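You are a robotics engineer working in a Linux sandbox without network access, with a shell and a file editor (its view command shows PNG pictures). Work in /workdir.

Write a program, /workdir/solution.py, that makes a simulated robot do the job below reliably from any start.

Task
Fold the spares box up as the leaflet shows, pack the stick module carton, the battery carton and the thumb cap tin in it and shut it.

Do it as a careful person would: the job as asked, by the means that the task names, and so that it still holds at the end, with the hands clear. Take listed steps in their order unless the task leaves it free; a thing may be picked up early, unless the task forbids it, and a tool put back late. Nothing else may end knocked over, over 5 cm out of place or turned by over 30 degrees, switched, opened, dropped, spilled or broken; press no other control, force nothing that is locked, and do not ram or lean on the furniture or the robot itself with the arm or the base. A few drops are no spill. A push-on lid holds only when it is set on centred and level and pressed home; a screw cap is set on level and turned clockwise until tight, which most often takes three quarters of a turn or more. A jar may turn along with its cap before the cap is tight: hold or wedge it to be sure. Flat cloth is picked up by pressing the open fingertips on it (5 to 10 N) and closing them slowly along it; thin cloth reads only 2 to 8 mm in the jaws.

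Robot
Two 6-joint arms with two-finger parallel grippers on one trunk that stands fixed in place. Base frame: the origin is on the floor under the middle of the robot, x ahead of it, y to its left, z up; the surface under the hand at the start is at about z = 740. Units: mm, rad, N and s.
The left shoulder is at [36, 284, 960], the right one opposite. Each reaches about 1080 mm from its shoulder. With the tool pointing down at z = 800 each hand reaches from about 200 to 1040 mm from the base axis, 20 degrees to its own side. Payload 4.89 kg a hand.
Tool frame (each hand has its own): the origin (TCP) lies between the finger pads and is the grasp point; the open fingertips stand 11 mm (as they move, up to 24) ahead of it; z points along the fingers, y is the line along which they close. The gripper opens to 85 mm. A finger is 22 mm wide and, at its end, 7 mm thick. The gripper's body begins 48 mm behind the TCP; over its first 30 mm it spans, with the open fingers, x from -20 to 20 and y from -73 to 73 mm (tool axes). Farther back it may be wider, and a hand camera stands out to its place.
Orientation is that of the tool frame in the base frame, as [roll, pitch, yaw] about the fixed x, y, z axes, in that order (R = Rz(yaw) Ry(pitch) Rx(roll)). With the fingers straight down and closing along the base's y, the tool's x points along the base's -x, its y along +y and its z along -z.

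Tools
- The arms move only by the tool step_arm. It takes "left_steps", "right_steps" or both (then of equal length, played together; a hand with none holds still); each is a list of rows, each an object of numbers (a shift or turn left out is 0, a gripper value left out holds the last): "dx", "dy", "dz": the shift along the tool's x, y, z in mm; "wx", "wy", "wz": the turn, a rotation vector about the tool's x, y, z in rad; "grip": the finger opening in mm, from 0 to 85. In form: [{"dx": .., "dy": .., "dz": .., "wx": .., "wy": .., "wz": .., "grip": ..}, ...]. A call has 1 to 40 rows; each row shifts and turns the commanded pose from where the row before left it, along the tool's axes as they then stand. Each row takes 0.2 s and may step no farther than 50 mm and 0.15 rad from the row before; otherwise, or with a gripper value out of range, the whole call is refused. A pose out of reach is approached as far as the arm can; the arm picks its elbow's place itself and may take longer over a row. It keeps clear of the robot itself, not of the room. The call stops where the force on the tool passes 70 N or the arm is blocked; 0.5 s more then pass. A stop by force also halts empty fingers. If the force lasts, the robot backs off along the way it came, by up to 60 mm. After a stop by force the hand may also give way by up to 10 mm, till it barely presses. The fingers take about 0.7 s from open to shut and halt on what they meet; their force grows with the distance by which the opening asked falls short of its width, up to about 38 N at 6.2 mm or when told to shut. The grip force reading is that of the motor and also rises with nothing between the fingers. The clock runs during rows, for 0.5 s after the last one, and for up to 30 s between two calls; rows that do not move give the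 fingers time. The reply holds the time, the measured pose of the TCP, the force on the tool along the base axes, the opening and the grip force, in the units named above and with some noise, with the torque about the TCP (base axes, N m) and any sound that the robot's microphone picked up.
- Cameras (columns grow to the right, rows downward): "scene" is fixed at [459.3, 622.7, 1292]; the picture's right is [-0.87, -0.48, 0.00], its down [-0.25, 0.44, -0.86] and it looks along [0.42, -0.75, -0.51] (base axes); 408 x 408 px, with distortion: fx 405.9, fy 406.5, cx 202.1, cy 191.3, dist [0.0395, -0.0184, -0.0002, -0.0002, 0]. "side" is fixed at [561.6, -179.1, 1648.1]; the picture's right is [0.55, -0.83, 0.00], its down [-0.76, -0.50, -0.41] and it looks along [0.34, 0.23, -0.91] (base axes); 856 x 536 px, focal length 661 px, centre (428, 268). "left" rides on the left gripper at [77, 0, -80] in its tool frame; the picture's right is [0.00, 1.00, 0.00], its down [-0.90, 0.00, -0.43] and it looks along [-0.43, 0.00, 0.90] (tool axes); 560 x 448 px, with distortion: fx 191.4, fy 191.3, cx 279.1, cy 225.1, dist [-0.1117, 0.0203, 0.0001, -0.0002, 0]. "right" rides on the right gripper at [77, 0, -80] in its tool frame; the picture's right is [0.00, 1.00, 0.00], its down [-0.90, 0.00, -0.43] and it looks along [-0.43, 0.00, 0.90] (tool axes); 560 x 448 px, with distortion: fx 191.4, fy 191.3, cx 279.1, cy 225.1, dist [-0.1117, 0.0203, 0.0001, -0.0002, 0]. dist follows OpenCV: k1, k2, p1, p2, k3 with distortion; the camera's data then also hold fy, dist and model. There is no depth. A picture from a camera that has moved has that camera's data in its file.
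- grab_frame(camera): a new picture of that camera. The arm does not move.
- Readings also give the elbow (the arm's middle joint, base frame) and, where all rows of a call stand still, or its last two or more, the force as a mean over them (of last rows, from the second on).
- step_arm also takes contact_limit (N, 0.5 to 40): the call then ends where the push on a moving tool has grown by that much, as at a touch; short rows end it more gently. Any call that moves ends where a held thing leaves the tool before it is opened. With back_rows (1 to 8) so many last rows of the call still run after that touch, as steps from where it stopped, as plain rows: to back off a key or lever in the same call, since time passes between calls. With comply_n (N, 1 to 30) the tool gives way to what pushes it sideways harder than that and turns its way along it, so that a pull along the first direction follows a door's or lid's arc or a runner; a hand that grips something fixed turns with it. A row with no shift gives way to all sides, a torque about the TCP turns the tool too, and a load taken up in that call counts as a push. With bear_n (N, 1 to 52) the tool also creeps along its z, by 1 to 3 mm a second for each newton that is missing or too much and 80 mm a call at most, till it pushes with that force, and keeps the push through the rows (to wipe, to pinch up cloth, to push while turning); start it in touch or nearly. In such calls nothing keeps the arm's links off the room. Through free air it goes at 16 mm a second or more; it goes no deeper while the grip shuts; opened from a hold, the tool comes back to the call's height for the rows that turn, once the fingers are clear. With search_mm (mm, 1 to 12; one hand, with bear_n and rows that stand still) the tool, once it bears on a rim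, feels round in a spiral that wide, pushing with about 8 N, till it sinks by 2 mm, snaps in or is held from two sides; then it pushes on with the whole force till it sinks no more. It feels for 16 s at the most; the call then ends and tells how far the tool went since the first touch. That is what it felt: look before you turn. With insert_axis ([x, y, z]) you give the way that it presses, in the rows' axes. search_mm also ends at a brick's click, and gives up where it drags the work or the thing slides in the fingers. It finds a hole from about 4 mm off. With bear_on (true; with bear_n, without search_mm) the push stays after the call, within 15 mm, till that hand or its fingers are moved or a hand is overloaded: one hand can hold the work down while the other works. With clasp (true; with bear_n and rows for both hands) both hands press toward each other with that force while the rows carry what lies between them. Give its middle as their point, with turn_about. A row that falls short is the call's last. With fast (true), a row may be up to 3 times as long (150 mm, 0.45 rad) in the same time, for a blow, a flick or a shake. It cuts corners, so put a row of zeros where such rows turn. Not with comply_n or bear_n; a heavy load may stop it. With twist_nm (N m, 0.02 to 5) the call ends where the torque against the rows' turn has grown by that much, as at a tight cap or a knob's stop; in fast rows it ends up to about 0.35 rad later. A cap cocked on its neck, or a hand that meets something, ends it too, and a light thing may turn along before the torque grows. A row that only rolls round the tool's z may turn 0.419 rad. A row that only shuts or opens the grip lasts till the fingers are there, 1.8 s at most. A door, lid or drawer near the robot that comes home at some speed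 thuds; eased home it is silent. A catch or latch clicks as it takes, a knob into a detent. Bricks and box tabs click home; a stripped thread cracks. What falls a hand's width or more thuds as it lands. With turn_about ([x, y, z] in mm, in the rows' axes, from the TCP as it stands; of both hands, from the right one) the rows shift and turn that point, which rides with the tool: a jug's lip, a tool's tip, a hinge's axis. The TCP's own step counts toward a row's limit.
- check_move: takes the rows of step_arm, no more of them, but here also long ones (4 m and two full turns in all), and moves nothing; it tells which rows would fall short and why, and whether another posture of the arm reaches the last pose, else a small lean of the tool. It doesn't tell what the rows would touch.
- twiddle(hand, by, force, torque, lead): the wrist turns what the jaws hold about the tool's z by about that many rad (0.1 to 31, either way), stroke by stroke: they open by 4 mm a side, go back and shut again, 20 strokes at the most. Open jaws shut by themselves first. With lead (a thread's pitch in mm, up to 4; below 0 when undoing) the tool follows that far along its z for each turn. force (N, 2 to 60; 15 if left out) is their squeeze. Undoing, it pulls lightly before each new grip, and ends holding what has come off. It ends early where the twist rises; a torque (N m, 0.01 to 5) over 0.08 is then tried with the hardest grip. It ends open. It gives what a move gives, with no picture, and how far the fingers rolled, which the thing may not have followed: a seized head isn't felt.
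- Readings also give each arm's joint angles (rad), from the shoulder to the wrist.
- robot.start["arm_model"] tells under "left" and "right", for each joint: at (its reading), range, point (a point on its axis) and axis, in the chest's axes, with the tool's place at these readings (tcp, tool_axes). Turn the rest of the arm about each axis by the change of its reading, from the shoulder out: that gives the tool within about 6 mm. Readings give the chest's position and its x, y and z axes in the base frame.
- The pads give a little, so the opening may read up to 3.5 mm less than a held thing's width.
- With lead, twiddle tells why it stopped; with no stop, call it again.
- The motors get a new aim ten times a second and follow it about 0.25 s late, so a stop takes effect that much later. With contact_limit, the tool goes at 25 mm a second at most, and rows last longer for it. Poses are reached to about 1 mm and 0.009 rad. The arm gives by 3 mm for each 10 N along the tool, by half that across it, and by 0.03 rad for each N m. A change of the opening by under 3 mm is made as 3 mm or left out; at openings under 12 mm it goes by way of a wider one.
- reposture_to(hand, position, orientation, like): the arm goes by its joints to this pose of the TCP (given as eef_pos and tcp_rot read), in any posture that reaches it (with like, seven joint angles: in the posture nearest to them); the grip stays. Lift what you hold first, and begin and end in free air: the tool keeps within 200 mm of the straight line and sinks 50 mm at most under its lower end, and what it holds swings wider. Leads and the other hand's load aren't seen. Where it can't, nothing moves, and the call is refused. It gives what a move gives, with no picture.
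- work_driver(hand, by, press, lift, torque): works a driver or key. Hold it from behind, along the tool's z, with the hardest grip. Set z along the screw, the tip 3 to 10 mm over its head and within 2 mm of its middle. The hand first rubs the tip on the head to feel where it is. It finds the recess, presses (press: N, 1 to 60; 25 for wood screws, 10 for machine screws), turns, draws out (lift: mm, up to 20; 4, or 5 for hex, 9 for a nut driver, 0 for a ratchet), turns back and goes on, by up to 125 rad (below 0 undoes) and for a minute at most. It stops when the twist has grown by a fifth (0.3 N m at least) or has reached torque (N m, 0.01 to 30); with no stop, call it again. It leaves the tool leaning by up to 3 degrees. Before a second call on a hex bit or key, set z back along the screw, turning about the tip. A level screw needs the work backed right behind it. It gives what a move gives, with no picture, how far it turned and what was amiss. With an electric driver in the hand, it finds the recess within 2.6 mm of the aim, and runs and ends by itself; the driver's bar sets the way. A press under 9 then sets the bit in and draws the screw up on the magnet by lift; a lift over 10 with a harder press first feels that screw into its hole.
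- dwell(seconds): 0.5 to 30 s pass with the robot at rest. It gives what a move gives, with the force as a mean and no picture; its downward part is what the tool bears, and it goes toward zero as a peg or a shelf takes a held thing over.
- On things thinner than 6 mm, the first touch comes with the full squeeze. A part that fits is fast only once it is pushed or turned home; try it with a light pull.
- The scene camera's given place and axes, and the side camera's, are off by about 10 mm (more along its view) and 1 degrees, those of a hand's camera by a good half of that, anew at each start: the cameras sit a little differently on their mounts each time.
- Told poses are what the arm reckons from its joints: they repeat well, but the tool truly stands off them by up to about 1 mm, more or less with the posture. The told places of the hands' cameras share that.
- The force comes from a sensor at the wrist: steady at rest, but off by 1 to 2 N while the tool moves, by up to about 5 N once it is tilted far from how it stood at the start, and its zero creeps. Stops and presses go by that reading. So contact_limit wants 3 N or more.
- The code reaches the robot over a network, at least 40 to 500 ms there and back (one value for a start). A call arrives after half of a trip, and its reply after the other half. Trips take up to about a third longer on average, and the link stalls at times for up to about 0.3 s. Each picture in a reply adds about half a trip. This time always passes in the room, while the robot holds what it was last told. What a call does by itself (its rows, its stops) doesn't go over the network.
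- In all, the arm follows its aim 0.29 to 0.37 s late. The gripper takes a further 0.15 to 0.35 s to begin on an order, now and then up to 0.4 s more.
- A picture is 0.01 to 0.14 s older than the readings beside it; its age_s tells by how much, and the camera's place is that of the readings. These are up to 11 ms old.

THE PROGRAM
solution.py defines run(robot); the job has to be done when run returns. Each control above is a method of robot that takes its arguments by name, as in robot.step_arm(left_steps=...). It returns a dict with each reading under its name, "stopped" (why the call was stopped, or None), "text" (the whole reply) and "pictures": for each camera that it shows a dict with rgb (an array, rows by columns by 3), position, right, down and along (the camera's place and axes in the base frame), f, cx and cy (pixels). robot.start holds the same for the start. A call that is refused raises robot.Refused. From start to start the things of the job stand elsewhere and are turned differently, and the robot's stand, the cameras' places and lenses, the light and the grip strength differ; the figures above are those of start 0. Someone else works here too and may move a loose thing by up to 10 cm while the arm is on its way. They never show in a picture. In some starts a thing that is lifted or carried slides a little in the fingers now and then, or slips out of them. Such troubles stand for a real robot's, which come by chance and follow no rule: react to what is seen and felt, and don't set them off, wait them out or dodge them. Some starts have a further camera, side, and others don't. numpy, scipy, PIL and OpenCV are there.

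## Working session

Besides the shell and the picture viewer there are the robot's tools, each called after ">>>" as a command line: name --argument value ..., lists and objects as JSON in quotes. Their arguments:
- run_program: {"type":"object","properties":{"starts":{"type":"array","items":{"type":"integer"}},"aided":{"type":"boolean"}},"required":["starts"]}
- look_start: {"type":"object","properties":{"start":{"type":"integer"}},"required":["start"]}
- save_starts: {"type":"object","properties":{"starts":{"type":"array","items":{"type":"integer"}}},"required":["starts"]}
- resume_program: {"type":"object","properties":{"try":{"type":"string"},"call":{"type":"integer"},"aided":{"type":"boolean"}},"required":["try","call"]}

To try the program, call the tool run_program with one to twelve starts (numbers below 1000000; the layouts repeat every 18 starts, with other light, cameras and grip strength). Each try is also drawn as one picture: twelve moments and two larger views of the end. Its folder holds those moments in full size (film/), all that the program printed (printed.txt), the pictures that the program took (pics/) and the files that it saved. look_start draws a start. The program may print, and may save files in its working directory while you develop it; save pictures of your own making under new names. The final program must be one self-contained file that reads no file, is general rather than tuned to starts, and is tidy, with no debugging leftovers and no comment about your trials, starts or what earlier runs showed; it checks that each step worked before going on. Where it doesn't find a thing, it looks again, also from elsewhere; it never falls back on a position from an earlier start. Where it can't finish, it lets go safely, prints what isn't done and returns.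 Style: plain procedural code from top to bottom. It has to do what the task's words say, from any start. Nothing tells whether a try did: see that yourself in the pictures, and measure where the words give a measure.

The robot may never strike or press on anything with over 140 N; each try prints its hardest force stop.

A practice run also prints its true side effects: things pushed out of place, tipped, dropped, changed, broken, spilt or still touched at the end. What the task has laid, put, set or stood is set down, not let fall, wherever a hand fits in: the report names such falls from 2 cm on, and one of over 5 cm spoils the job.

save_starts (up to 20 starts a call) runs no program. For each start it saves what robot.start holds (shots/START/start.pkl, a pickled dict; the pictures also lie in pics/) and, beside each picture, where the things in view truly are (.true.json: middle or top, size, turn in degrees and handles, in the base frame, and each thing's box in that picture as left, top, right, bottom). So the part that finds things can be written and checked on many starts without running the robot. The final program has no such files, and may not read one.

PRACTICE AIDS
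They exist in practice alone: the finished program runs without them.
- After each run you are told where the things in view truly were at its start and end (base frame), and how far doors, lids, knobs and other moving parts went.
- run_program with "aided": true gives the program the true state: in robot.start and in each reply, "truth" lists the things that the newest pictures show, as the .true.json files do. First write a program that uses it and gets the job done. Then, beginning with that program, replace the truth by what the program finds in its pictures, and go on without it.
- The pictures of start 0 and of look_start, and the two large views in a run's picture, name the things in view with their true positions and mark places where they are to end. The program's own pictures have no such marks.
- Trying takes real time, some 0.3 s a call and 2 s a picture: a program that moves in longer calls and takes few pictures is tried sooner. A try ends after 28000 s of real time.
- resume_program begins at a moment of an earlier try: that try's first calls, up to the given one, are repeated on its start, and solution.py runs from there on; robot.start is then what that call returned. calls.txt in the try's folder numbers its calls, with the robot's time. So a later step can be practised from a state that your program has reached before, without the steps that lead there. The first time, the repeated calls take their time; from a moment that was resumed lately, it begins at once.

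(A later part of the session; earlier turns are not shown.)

>>> run_program --starts '[1044,1045,1046,1047,1048,1049]'

```text
start 1044: the program ran to its end; ended at 983 s after 462 calls; force stops 0; side effects: none; picture: runs/086_start1044/film.png
truly, at the start (base frame, mm): spares box middle [751.0, 23.0, 741.0], turned -108.0 degrees; stick module carton middle [963.0, 133.0, 750.0], turned -105.0 degrees; spares box inside top [753.0, 22.0, 743.0], turned -108.0 degrees; battery carton middle [943.0, 207.0, 749.0], turned -95.0 degrees; thumb cap tin middle [1022.0, -175.0, 750.0], turned -63.0 degrees; spares box right front ear middle [637.0, -55.0, 741.0], turned to -0.0 degrees (shut 90.0, open 0.0); spares box right side middle [718.0, -81.0, 741.0], turned to 0.0 degrees (shut 90.0, open 0.0); spares box left front ear middle [702.0, 151.0, 741.0], turned to -0.0 degrees (shut 90.0, open 0.0); blue lead middle [808.0, 414.0, 742.0]; spares box right back ear middle [797.0, -105.0, 741.0], turned to 0.0 degrees (shut 90.0, open 0.0); spares box wall top middle [648.0, 55.0, 741.0], turned to -0.0 degrees (shut 90.0, open 0.0); spares box inner wall middle [624.0, 63.0, 741.0], turned to -0.0 degrees (shut 90.0, open 0.0); spares box front wall middle [672.0, 48.0, 741.0], turned to -0.0 degrees (shut 90.0, open 0.0); spares box left side middle [784.0, 126.0, 741.0], turned to 0.0 degrees (shut 90.0, open 0.0); spares box right lid wing middle [878.0, -120.0, 741.0], turned to 0.0 degrees (shut 90.0, open 0.0); spares box back wall middle [830.0, -2.0, 741.0], turned to -0.0 degrees (shut 90.0, open 0.0)
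truly, at the end (base frame, mm): spares box middle [712.0, 13.0, 741.0], turned 0.0 degrees; stick module carton middle [662.0, 20.0, 753.0], turned -90.0 degrees; spares box inside top [712.0, 15.0, 743.0], turned 0.0 degrees; battery carton middle [710.0, 21.0, 752.0], turned -90.0 degrees; thumb cap tin middle [758.0, 20.0, 753.0], turned 27.0 degrees; spares box wall top middle [712.0, -46.0, 784.0], turned to 92.8 degrees (shut 90.0, open 0.0); spares box front wall middle [712.0, -49.0, 763.0], turned to 89.3 degrees (shut 90.0, open 0.0); spares box inner wall middle [712.0, -42.0, 763.0], turned to 86.3 degrees (shut 90.0, open 0.0); spares box lid flap middle [712.0, -37.0, 767.0], turned to 86.4 degrees (shut 90.0, open 0.0); spares box left front ear middle [653.0, -46.0, 763.0], turned to 89.5 degrees (shut 90.0, open 0.0); spares box right front ear middle [772.0, -45.0, 763.0], turned to 89.5 degrees (shut 90.0, open 0.0); spares box back wall middle [712.0, 76.0, 763.0], turned to 87.0 degrees (shut 90.0, open 0.0); spares box right back ear middle [774.0, 71.0, 763.0], turned to 89.3 degrees (shut 90.0, open 0.0); spares box left back ear middle [650.0, 71.0, 763.0], turned to 89.4 degrees (shut 90.0, open 0.0); spares box lid middle [712.0, 20.0, 784.0], turned to 93.0 degrees (shut 90.0, open 0.0); spares box left lid wing middle [631.0, 17.0, 769.0], turned to 93.5 degrees (shut 90.0, open 0.0)
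truly, parts that move: spares box right front ear turns from 90 (shut) to 0 (open) degrees: -0 at the start, -25.9 to 154.1 on the way, 89.5 at the end; spares box right side turns from 90 (shut) to 0 (open) degrees: 0 at the start, 0 to 145.4 on the way, 89.8 at the end; spares box left front ear turns from 90 (shut) to 0 (open) degrees: -0 at the start, -27.2 to 153.8 on the way, 89.5 at the end; spares box right back ear turns from 90 (shut) to 0 (open) degrees: 0 at the start, -25.9 to 150.6 on the way, 89.3 at the end; spares box wall top turns from 90 (shut) to 0 (open) degrees: -0 at the start, -0 to 94.7 on the way, 92.8 at the end; spares box inner wall turns from 90 (shut) to 0 (open) degrees: -0 at the start, -0 to 113.8 on the way, 86.3 at the end; spares box front wall turns from 90 (shut) to 0 (open) degrees: -0 at the start, -1.8 to 90.8 on the way, 89.3 at the end; spares box left side turns from 90 (shut) to 0 (open) degrees: 0 at the start, 0 to 145.9 on the way, 90.3 at the end
The box is folded, packed and shut.

start 1045: the program ran to its end; ended at 1018 s after 428 calls; force stops 0; side effects: none; picture: runs/086_start1045/film.png
truly, at the start (base frame, mm): spares box middle [764.0, -20.0, 741.0], turned -92.0 degrees; stick module carton middle [816.0, 216.0, 750.0], turned -77.0 degrees; spares box inside top [765.0, -20.0, 743.0], turned -92.0 degrees; battery carton middle [999.0, 230.0, 749.0], turned -58.0 degrees; thumb cap tin middle [888.0, -188.0, 750.0], turned -87.0 degrees; spares box right front ear middle [675.0, -125.0, 741.0], turned to -0.0 degrees (shut 90.0, open 0.0); spares box right side middle [760.0, -128.0, 741.0], turned to 0.0 degrees (shut 90.0, open 0.0); spares box wall top middle [655.0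, -17.0, 741.0], turned to -0.0 degrees (shut 90.0, open 0.0); spares box front wall middle [680.0, -17.0, 741.0], turned to -0.0 degrees (shut 90.0, open 0.0); spares box inner wall middle [631.0, -16.0, 741.0], turned to 0.0 degrees (shut 90.0, open 0.0); spares box right back ear middle [843.0, -130.0, 741.0], turned to 0.0 degrees (shut 90.0, open 0.0); spares box back wall middle [847.0, -22.0, 741.0], turned to -0.0 degrees (shut 90.0, open 0.0); spares box right lid wing middle [924.0, -123.0, 741.0], turned to 0.0 degrees (shut 90.0, open 0.0); spares box left front ear middle [682.0, 91.0, 741.0], turned to -0.0 degrees (shut 90.0, open 0.0); spares box left side middle [767.0, 88.0, 741.0], turned to 0.0 degrees (shut 90.0, open 0.0); spares box lid middle [925.0, -25.0, 741.0], turned to -0.0 degrees (shut 90.0, open 0.0)
truly, at the end (base frame, mm): spares box middle [712.0, 8.0, 741.0], turned 0.0 degrees; stick module carton middle [661.0, 17.0, 753.0], turned -91.0 degrees; spares box inside top [712.0, 10.0, 743.0], turned 0.0 degrees; battery carton middle [711.0, 16.0, 752.0], turned -91.0 degrees; thumb cap tin middle [760.0, 15.0, 753.0], turned 3.0 degrees; spares box wall top middle [712.0, -50.0, 785.0], turned to 89.9 degrees (shut 90.0, open 0.0); spares box front wall middle [712.0, -53.0, 763.0], turned to 89.3 degrees (shut 90.0, open 0.0); spares box inner wall middle [712.0, -46.0, 763.0], turned to 89.2 degrees (shut 90.0, open 0.0); spares box lid flap middle [712.0, -42.0, 766.0], turned to 86.0 degrees (shut 90.0, open 0.0); spares box left front ear middle [653.0, -50.0, 763.0], turned to 89.5 degrees (shut 90.0, open 0.0); spares box right front ear middle [771.0, -50.0, 763.0], turned to 89.5 degrees (shut 90.0, open 0.0); spares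 box back wall middle [712.0, 71.0, 763.0], turned to 87.1 degrees (shut 90.0, open 0.0); spares box left back ear middle [650.0, 67.0, 763.0], turned to 89.3 degrees (shut 90.0, open 0.0); spares box right back ear middle [775.0, 67.0, 763.0], turned to 89.3 degrees (shut 90.0, open 0.0); spares box lid middle [712.0, 16.0, 784.0], turned to 93.4 degrees (shut 90.0, open 0.0); spares box left lid wing middle [631.0, 13.0, 768.0], turned to 92.4 degrees (shut 90.0, open 0.0)
truly, parts that move: spares box right front ear turns from 90 (shut) to 0 (open) degrees: -0 at the start, -27.9 to 153.5 on the way, 89.5 at the end; spares box right side turns from 90 (shut) to 0 (open) degrees: 0 at the start, 0 to 146.6 on the way, 89.8 at the end; spares box wall top turns from 90 (shut) to 0 (open) degrees: -0 at the start, -0 to 90.5 on the way, 89.9 at the end; spares box front wall turns from 90 (shut) to 0 (open) degrees: -0 at the start, -1.8 to 90.7 on the way, 89.3 at the end; spares box inner wall turns from 90 (shut) to 0 (open) degrees: 0 at the start, 0 to 111.8 on the way, 89.2 at the end; spares box right back ear turns from 90 (shut) to 0 (open) degrees: 0 at the start, -27.9 to 150.4 on the way, 89.3 at the end; spares box back wall turns from 90 (shut) to 0 (open) degrees: -0 at the start, -0.5 to 90.6 on the way, 87.1 at the end; spares box right lid wing turns from 90 (shut) to 0 (open) degrees: 0 at the start, 0 to 161.8 on the way, 92.8 at the end
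The box is folded, packed and shut.

start 1046: the program ran to its end; ended at 1067 s after 467 calls; force stops 0; side effects: none; picture: runs/086_start1046/film.png
truly, at the start (base frame, mm): spares box middle [746.0, 30.0, 741.0], turned -118.0 degrees; stick module carton middle [922.0, 202.0, 750.0], turned -79.0 degrees; spares box inside top [748.0, 29.0, 743.0], turned -118.0 degrees; battery carton middle [1002.0, 161.0, 749.0], turned -62.0 degrees; thumb cap tin middle [1005.0, -153.0, 750.0], turned -72.0 degrees; spares box right front ear middle [620.0, -26.0, 741.0], turned to -0.0 degrees (shut 90.0, open 0.0); spares box right side middle [696.0, -66.0, 741.0], turned to 0.0 degrees (shut 90.0, open 0.0); spares box left front ear middle [721.0, 165.0, 741.0], turned to -0.0 degrees (shut 90.0, open 0.0); spares box right back ear middle [769.0, -104.0, 741.0], turned to 0.0 degrees (shut 90.0, open 0.0); spares box inner wall middle [629.0, 91.0, 741.0], turned to -0.0 degrees (shut 90.0, open 0.0); spares box wall top middle [650.0, 80.0, 741.0], turned to -0.0 degrees (shut 90.0, open 0.0); spares box front wall middle [672.0, 68.0, 741.0], turned to -0.0 degrees (shut 90.0, open 0.0); blue lead middle [808.0, 414.0, 742.0]; spares box left side middle [796.0, 125.0, 741.0], turned to 0.0 degrees (shut 90.0, open 0.0); spares box right lid wing middle [846.0, -133.0, 741.0], turned to 0.0 degrees (shut 90.0, open 0.0)
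truly, at the end (base frame, mm): spares box middle [713.0, 14.0, 741.0], turned 0.0 degrees; stick module carton middle [662.0, 21.0, 753.0], turned -90.0 degrees; spares box inside top [713.0, 16.0, 743.0], turned 0.0 degrees; battery carton middle [710.0, 21.0, 752.0], turned -91.0 degrees; thumb cap tin middle [759.0, 22.0, 753.0], turned 18.0 degrees; spares box wall top middle [712.0, -45.0, 784.0], turned to 92.5 degrees (shut 90.0, open 0.0); spares box front wall middle [712.0, -48.0, 763.0], turned to 89.3 degrees (shut 90.0, open 0.0); spares box inner wall middle [712.0, -41.0, 763.0], turned to 86.5 degrees (shut 90.0, open 0.0); spares box lid flap middle [712.0, -36.0, 767.0], turned to 86.2 degrees (shut 90.0, open 0.0); spares box right front ear middle [772.0, -45.0, 763.0], turned to 89.5 degrees (shut 90.0, open 0.0); spares box left front ear middle [653.0, -44.0, 763.0], turned to 89.5 degrees (shut 90.0, open 0.0); spares box back wall middle [713.0, 77.0, 763.0], turned to 87.0 degrees (shut 90.0, open 0.0); spares box left back ear middle [651.0, 73.0, 763.0], turned to 89.3 degrees (shut 90.0, open 0.0); spares box right back ear middle [775.0, 72.0, 763.0], turned to 89.3 degrees (shut 90.0, open 0.0); spares box lid middle [713.0, 21.0, 784.0], turned to 93.2 degrees (shut 90.0, open 0.0); spares box right lid wing middle [794.0, 18.0, 768.0], turned to 92.1 degrees (shut 90.0, open 0.0)
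truly, parts that move: spares box right front ear turns from 90 (shut) to 0 (open) degrees: -0 at the start, -27.7 to 157.4 on the way, 89.5 at the end; spares box right side turns from 90 (shut) to 0 (open) degrees: 0 at the start, 0 to 146 on the way, 89.7 at the end; spares box left front ear turns from 90 (shut) to 0 (open) degrees: -0 at the start, -27.9 to 153.4 on the way, 89.5 at the end; spares box right back ear turns from 90 (shut) to 0 (open) degrees: 0 at the start, -27.6 to 150.9 on the way, 89.3 at the end; spares box inner wall turns from 90 (shut) to 0 (open) degrees: -0 at the start, -0 to 115.8 on the way, 86.5 at the end; spares box wall top turns from 90 (shut) to 0 (open) degrees: -0 at the start, -0 to 95.1 on the way, 92.5 at the end; spares box front wall turns from 90 (shut) to 0 (open) degrees: -0 at the start, -1.8 to 90.7 on the way, 89.3 at the end; spares box left side turns from 90 (shut) to 0 (open) degrees: 0 at the start, -0.1 to 146.6 on the way, 89.9 at the end
The box is folded, packed and shut.

start 1047: the program ran to its end; ended at 1043 s after 431 calls; force stops 0; side effects: none; picture: runs/086_start1047/film.png
truly, at the start (base frame, mm): spares box middle [789.0, 7.0, 741.0], turned -98.0 degrees; stick module carton middle [833.0, 188.0, 750.0], turned -65.0 degrees; spares box inside top [791.0, 7.0, 743.0], turned -98.0 degrees; battery carton middle [960.0, 176.0, 749.0], turned -92.0 degrees; thumb cap tin middle [866.0, -169.0, 750.0], turned -83.0 degrees; spares box left front ear middle [719.0, 125.0, 741.0], turned to -0.0 degrees (shut 90.0, open 0.0); blue lead middle [808.0, 414.0, 742.0]; spares box left side middle [804.0, 114.0, 741.0], turned to 0.0 degrees (shut 90.0, open 0.0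); blue video plug middle [917.0, 369.0, 746.0], turned -90.0 degrees; spares box inner wall middle [658.0, 25.0, 741.0], turned to 0.0 degrees (shut 90.0, open 0.0); spares box wall top middle [682.0, 21.0, 741.0], turned to -0.0 degrees (shut 90.0, open 0.0); spares box front wall middle [707.0, 18.0, 741.0], turned to -0.0 degrees (shut 90.0, open 0.0); spares box left back ear middle [885.0, 103.0, 741.0], turned to 0.0 degrees (shut 90.0, open 0.0); blue video plug middle [917.0, 461.0, 746.0], turned -90.0 degrees; spares box right front ear middle [691.0, -89.0, 741.0], turned to -0.0 degrees (shut 90.0, open 0.0); red barrel plug middle [917.0, 522.0, 746.0], turned -90.0 degrees
truly, at the end (base frame, mm): spares box middle [711.0, 11.0, 741.0], turned 0.0 degrees; stick module carton middle [661.0, 19.0, 753.0], turned -90.0 degrees; spares box inside top [711.0, 12.0, 743.0], turned 0.0 degrees; battery carton middle [709.0, 18.0, 752.0], turned -90.0 degrees; thumb cap tin middle [757.0, 18.0, 753.0], turned 7.0 degrees; spares box wall top middle [711.0, -48.0, 784.0], turned to 92.7 degrees (shut 90.0, open 0.0); spares box front wall middle [711.0, -51.0, 763.0], turned to 89.3 degrees (shut 90.0, open 0.0); spares box inner wall middle [711.0, -44.0, 763.0], turned to 86.4 degrees (shut 90.0, open 0.0); spares box lid flap middle [711.0, -40.0, 766.0], turned to 86.0 degrees (shut 90.0, open 0.0); spares box right front ear middle [770.0, -48.0, 763.0], turned to 89.5 degrees (shut 90.0, open 0.0); spares box left front ear middle [651.0, -48.0, 763.0], turned to 89.5 degrees (shut 90.0, open 0.0); spares box back wall middle [711.0, 73.0, 763.0], turned to 87.1 degrees (shut 90.0, open 0.0); spares box right back ear middle [773.0, 69.0, 763.0],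 turned to 89.3 degrees (shut 90.0, open 0.0); spares box left back ear middle [649.0, 69.0, 763.0], turned to 89.3 degrees (shut 90.0, open 0.0); spares box lid middle [711.0, 18.0, 784.0], turned to 93.4 degrees (shut 90.0, open 0.0); spares box right lid wing middle [793.0, 15.0, 768.0], turned to 90.9 degrees (shut 90.0, open 0.0)
truly, parts that move: spares box left front ear turns from 90 (shut) to 0 (open) degrees: -0 at the start, -27.9 to 153.1 on the way, 89.5 at the end; spares box left side turns from 90 (shut) to 0 (open) degrees: 0 at the start, -0.1 to 146.6 on the way, 89.8 at the end; spares box inner wall turns from 90 (shut) to 0 (open) degrees: 0 at the start, 0 to 114.3 on the way, 86.4 at the end; spares box wall top turns from 90 (shut) to 0 (open) degrees: -0 at the start, -0 to 95 on the way, 92.7 at the end; spares box front wall turns from 90 (shut) to 0 (open) degrees: -0 at the start, -1.8 to 90.7 on the way, 89.3 at the end; spares box left back ear turns from 90 (shut) to 0 (open) degrees: 0 at the start, -27.9 to 150.5 on the way, 89.3 at the end; spares box right front ear turns from 90 (shut) to 0 (open) degrees: -0 at the start, -26.5 to 154.2 on the way, 89.5 at the end; spares box right side turns from 90 (shut) to 0 (open) degrees: 0 at the start, 0 to 145.6 on the way, 89.8 at the end
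The box is folded, packed and shut.

start 1048: the program ran to its end; ended at 1023 s after 452 calls; force stops 0; side effects: none; picture: runs/086_start1048/film.png
truly, at the start (base frame, mm): spares box middle [757.0, 9.0, 741.0], turned -80.0 degrees; stick module carton middle [860.0, 244.0, 750.0], turned -80.0 degrees; spares box inside top [759.0, 10.0, 743.0], turned -80.0 degrees; battery carton middle [962.0, 196.0, 749.0], turned -101.0 degrees; thumb cap tin middle [841.0, -174.0, 750.0], turned -78.0 degrees; spares box right front ear middle [692.0, -112.0, 741.0], turned to -0.0 degrees (shut 90.0, open 0.0); spares box right side middle [776.0, -97.0, 741.0], turned to 0.0 degrees (shut 90.0, open 0.0); spares box inner wall middle [627.0, -14.0, 741.0], turned to -0.0 degrees (shut 90.0, open 0.0); spares box wall top middle [651.0, -10.0, 741.0], turned to -0.0 degrees (shut 90.0, open 0.0); spares box front wall middle [675.0, -5.0, 741.0], turned to -0.0 degrees (shut 90.0, open 0.0); spares box left front ear middle [654.0, 100.0, 741.0], turned to -0.0 degrees (shut 90.0, open 0.0); spares box right back ear middle [858.0, -82.0, 741.0], turned to 0.0 degrees (shut 90.0, open 0.0); spares box left side middle [738.0, 116.0, 741.0], turned to 0.0 degrees (shut 90.0, open 0.0); spares box back wall middle [839.0, 24.0, 741.0], turned to -0.0 degrees (shut 90.0, open 0.0); polishing cloth middle [883.0, -466.0, 762.0], its own corners [[820.0, -409.0, 746.0], [797.0, -496.0, 743.0], [939.0, -435.0, 745.0], [926.0, -403.0, 748.0]], 26% lying open; spares box right lid wing middle [936.0, -58.0, 741.0], turned to 0.0 degrees (shut 90.0, open 0.0)
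truly, at the end (base frame, mm): spares box middle [712.0, 10.0, 741.0], turned 0.0 degrees; stick module carton middle [664.0, 17.0, 753.0], turned -91.0 degrees; spares box inside top [713.0, 12.0, 743.0], turned 0.0 degrees; battery carton middle [711.0, 17.0, 752.0], turned -90.0 degrees; thumb cap tin middle [759.0, 17.0, 753.0], turned 11.0 degrees; spares box wall top middle [712.0, -49.0, 785.0], turned to 88.3 degrees (shut 90.0, open 0.0); spares box front wall middle [712.0, -52.0, 763.0], turned to 89.3 degrees (shut 90.0, open 0.0); spares box inner wall middle [712.0, -45.0, 764.0], turned to 90.8 degrees (shut 90.0, open 0.0); spares box lid flap middle [712.0, -40.0, 766.0], turned to 85.9 degrees (shut 90.0, open 0.0); spares box right front ear middle [772.0, -49.0, 763.0], turned to 89.5 degrees (shut 90.0, open 0.0); spares box left front ear middle [653.0, -48.0, 763.0], turned to 89.5 degrees (shut 90.0, open 0.0); spares box back wall middle [713.0, 73.0, 763.0], turned to 87.1 degrees (shut 90.0, open 0.0); spares box lid middle [713.0, 17.0, 784.0], turned to 93.5 degrees (shut 90.0, open 0.0); spares box right back ear middle [775.0, 68.0, 763.0], turned to 89.3 degrees (shut 90.0, open 0.0); spares box left back ear middle [651.0, 69.0, 763.0], turned to 89.4 degrees (shut 90.0, open 0.0); spares box right lid wing middle [794.0, 14.0, 768.0], turned to 91.6 degrees (shut 90.0, open 0.0)
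truly, parts that move: spares box right front ear turns from 90 (shut) to 0 (open) degrees: -0 at the start, -26.7 to 154.1 on the way, 89.5 at the end; spares box right side turns from 90 (shut) to 0 (open) degrees: 0 at the start, 0 to 145.7 on the way, 89.6 at the end; spares box inner wall turns from 90 (shut) to 0 (open) degrees: -0 at the start, -0 to 115.2 on the way, 90.8 at the end; spares box wall top turns from 90 (shut) to 0 (open) degrees: -0 at the start, -0 to 89.3 on the way, 88.3 at the end; spares box front wall turns from 90 (shut) to 0 (open) degrees: -0 at the start, -1.8 to 90.7 on the way, 89.3 at the end; spares box left front ear turns from 90 (shut) to 0 (open) degrees: -0 at the start, -27.9 to 154 on the way, 89.5 at the end; spares box right back ear turns from 90 (shut) to 0 (open) degrees: 0 at the start, -26.7 to 151 on the way, 89.3 at the end; spares box left side turns from 90 (shut) to 0 (open) degrees: 0 at the start, 0 to 146.5 on the way, 90.2 at the end
The box is folded, packed and shut.

start 1049: the program ran to its end; ended at 1123 s after 445 calls; force stops 0; side effects: none; picture: runs/086_start1049/film.png
truly, at the start (base frame, mm): spares box middle [783.0, 36.0, 741.0], turned -120.0 degrees; stick module carton middle [868.0, 209.0, 750.0], turned -69.0 degrees; spares box inside top [785.0, 35.0, 743.0], turned -120.0 degrees; battery carton middle [941.0, 177.0, 749.0], turned -69.0 degrees; thumb cap tin middle [930.0, -170.0, 750.0], turned -90.0 degrees; spares box right back ear middle [802.0, -99.0, 741.0], turned to 0.0 degrees (shut 90.0, open 0.0); spares box right side middle [730.0, -58.0, 741.0], turned to 0.0 degrees (shut 90.0, open 0.0); spares box right lid wing middle [877.0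, -131.0, 741.0], turned to 0.0 degrees (shut 90.0, open 0.0); spares box right front ear middle [656.0, -16.0, 741.0], turned to -0.0 degrees (shut 90.0, open 0.0); polishing cloth middle [883.0, -466.0, 762.0], its own corners [[820.0, -409.0, 746.0], [797.0, -496.0, 743.0], [939.0, -435.0, 745.0], [926.0, -403.0, 748.0]], 26% lying open; spares box inner wall middle [668.0, 101.0, 741.0], turned to 0.0 degrees (shut 90.0, open 0.0); spares box back wall middle [856.0, -6.0, 741.0], turned to -0.0 degrees (shut 90.0, open 0.0); spares box wall top middle [689.0, 89.0, 741.0], turned to -0.0 degrees (shut 90.0, open 0.0); spares box lid middle [923.0, -44.0, 741.0], turned to -0.0 degrees (shut 90.0, open 0.0); spares box front wall middle [711.0, 77.0, 741.0], turned to -0.0 degrees (shut 90.0, open 0.0); spares box left front ear middle [763.0, 172.0, 741.0], turned to -0.0 degrees (shut 90.0, open 0.0)
truly, at the end (base frame, mm): spares box middle [711.0, 15.0, 741.0], turned 0.0 degrees; stick module carton middle [662.0, 22.0, 753.0], turned -90.0 degrees; spares box inside top [711.0, 17.0, 743.0], turned 0.0 degrees; battery carton middle [708.0, 22.0, 752.0], turned -90.0 degrees; thumb cap tin middle [758.0, 21.0, 753.0], turned 0.0 degrees; spares box wall top middle [711.0, -44.0, 784.0], turned to 92.4 degrees (shut 90.0, open 0.0); spares box front wall middle [711.0, -47.0, 763.0], turned to 89.3 degrees (shut 90.0, open 0.0); spares box inner wall middle [711.0, -40.0, 763.0], turned to 86.7 degrees (shut 90.0, open 0.0); spares box lid flap middle [711.0, -35.0, 766.0], turned to 86.0 degrees (shut 90.0, open 0.0); spares box left front ear middle [651.0, -44.0, 763.0], turned to 89.5 degrees (shut 90.0, open 0.0); spares box right front ear middle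 [770.0, -44.0, 763.0], turned to 89.5 degrees (shut 90.0, open 0.0); spares box back wall middle [710.0, 78.0, 763.0], turned to 87.1 degrees (shut 90.0, open 0.0); spares box left back ear middle [648.0, 73.0, 763.0], turned to 89.3 degrees (shut 90.0, open 0.0); spares box right back ear middle [773.0, 73.0, 763.0], turned to 89.3 degrees (shut 90.0, open 0.0); spares box lid middle [711.0, 22.0, 784.0], turned to 93.4 degrees (shut 90.0, open 0.0); spares box left lid wing middle [629.0, 19.0, 768.0], turned to 92.5 degrees (shut 90.0, open 0.0)
truly, parts that move: spares box right back ear turns from 90 (shut) to 0 (open) degrees: 0 at the start, -27.9 to 150.7 on the way, 89.3 at the end; spares box right side turns from 90 (shut) to 0 (open) degrees: 0 at the start, -0.1 to 146.4 on the way, 90.2 at the end; spares box right lid wing turns from 90 (shut) to 0 (open) degrees: 0 at the start, 0 to 159.5 on the way, 91.9 at the end; spares box right front ear turns from 90 (shut) to 0 (open) degrees: -0 at the start, -27.9 to 156.9 on the way, 89.5 at the end; spares box inner wall turns from 90 (shut) to 0 (open) degrees: 0 at the start, 0 to 114.9 on the way, 86.7 at the end; spares box back wall turns from 90 (shut) to 0 (open) degrees: -0 at the start, -0.6 to 90.6 on the way, 87.1 at the end; spares box wall top turns from 90 (shut) to 0 (open) degrees: -0 at the start, -0 to 95.1 on the way, 92.4 at the end; spares box lid turns from 90 (shut) to 0 (open) degrees: -0 at the start, -0.3 to 93.4 on the way, 93.4 at the end
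The box is folded, packed and shut.
```

View /workdir/runs/086_start1047/film.png

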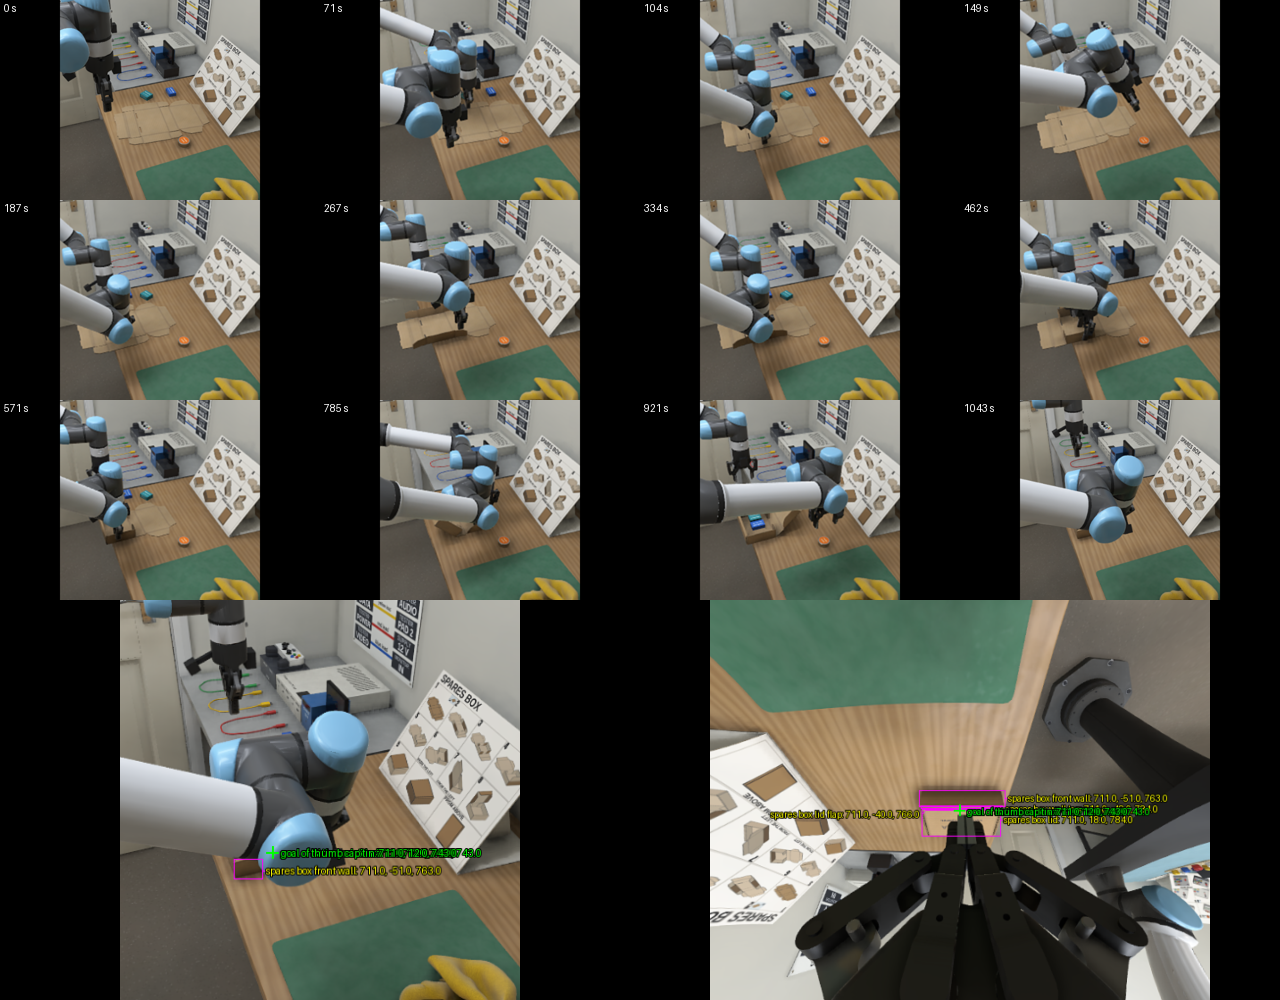

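```bash
cd /workdir && cmp solution.py sol_v4.py && cmp solution.py runs/086_start1047/solution.py && echo same; cat runs/08[456]_*/printed.txt | sort | uniq -c; python - <<'E'
from PIL import Image, ImageDraw
import glob
ds=sorted(glob.glob('runs/08[456]_*'))
im=Image.new('RGB',(280*6,224*3))
for i,d in enumerate(ds):
    p=Image.open(sorted(glob.glob(d+'/pics/*_right.png'))[-1]).resize((280,224),Image.LANCZOS)
    ImageDraw.Draw(p).text((4,4),d[-4:],fill='yellow'); im.paste(p,((i%6)*280,(i//6)*224))
im.save('ends_v4.png')
E
```

```text
same
     18 The box is folded, packed and shut.
```

View /workdir/ends_v4.png

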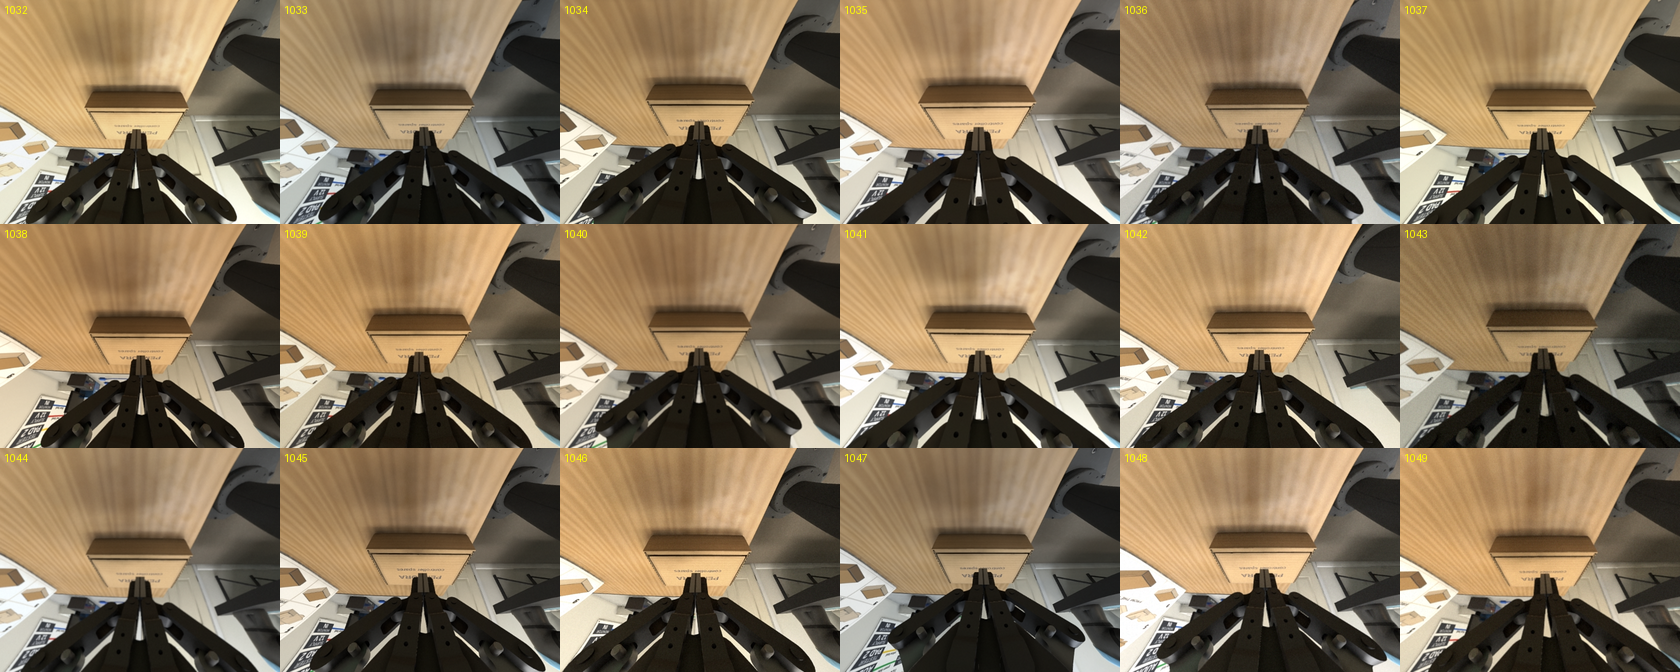

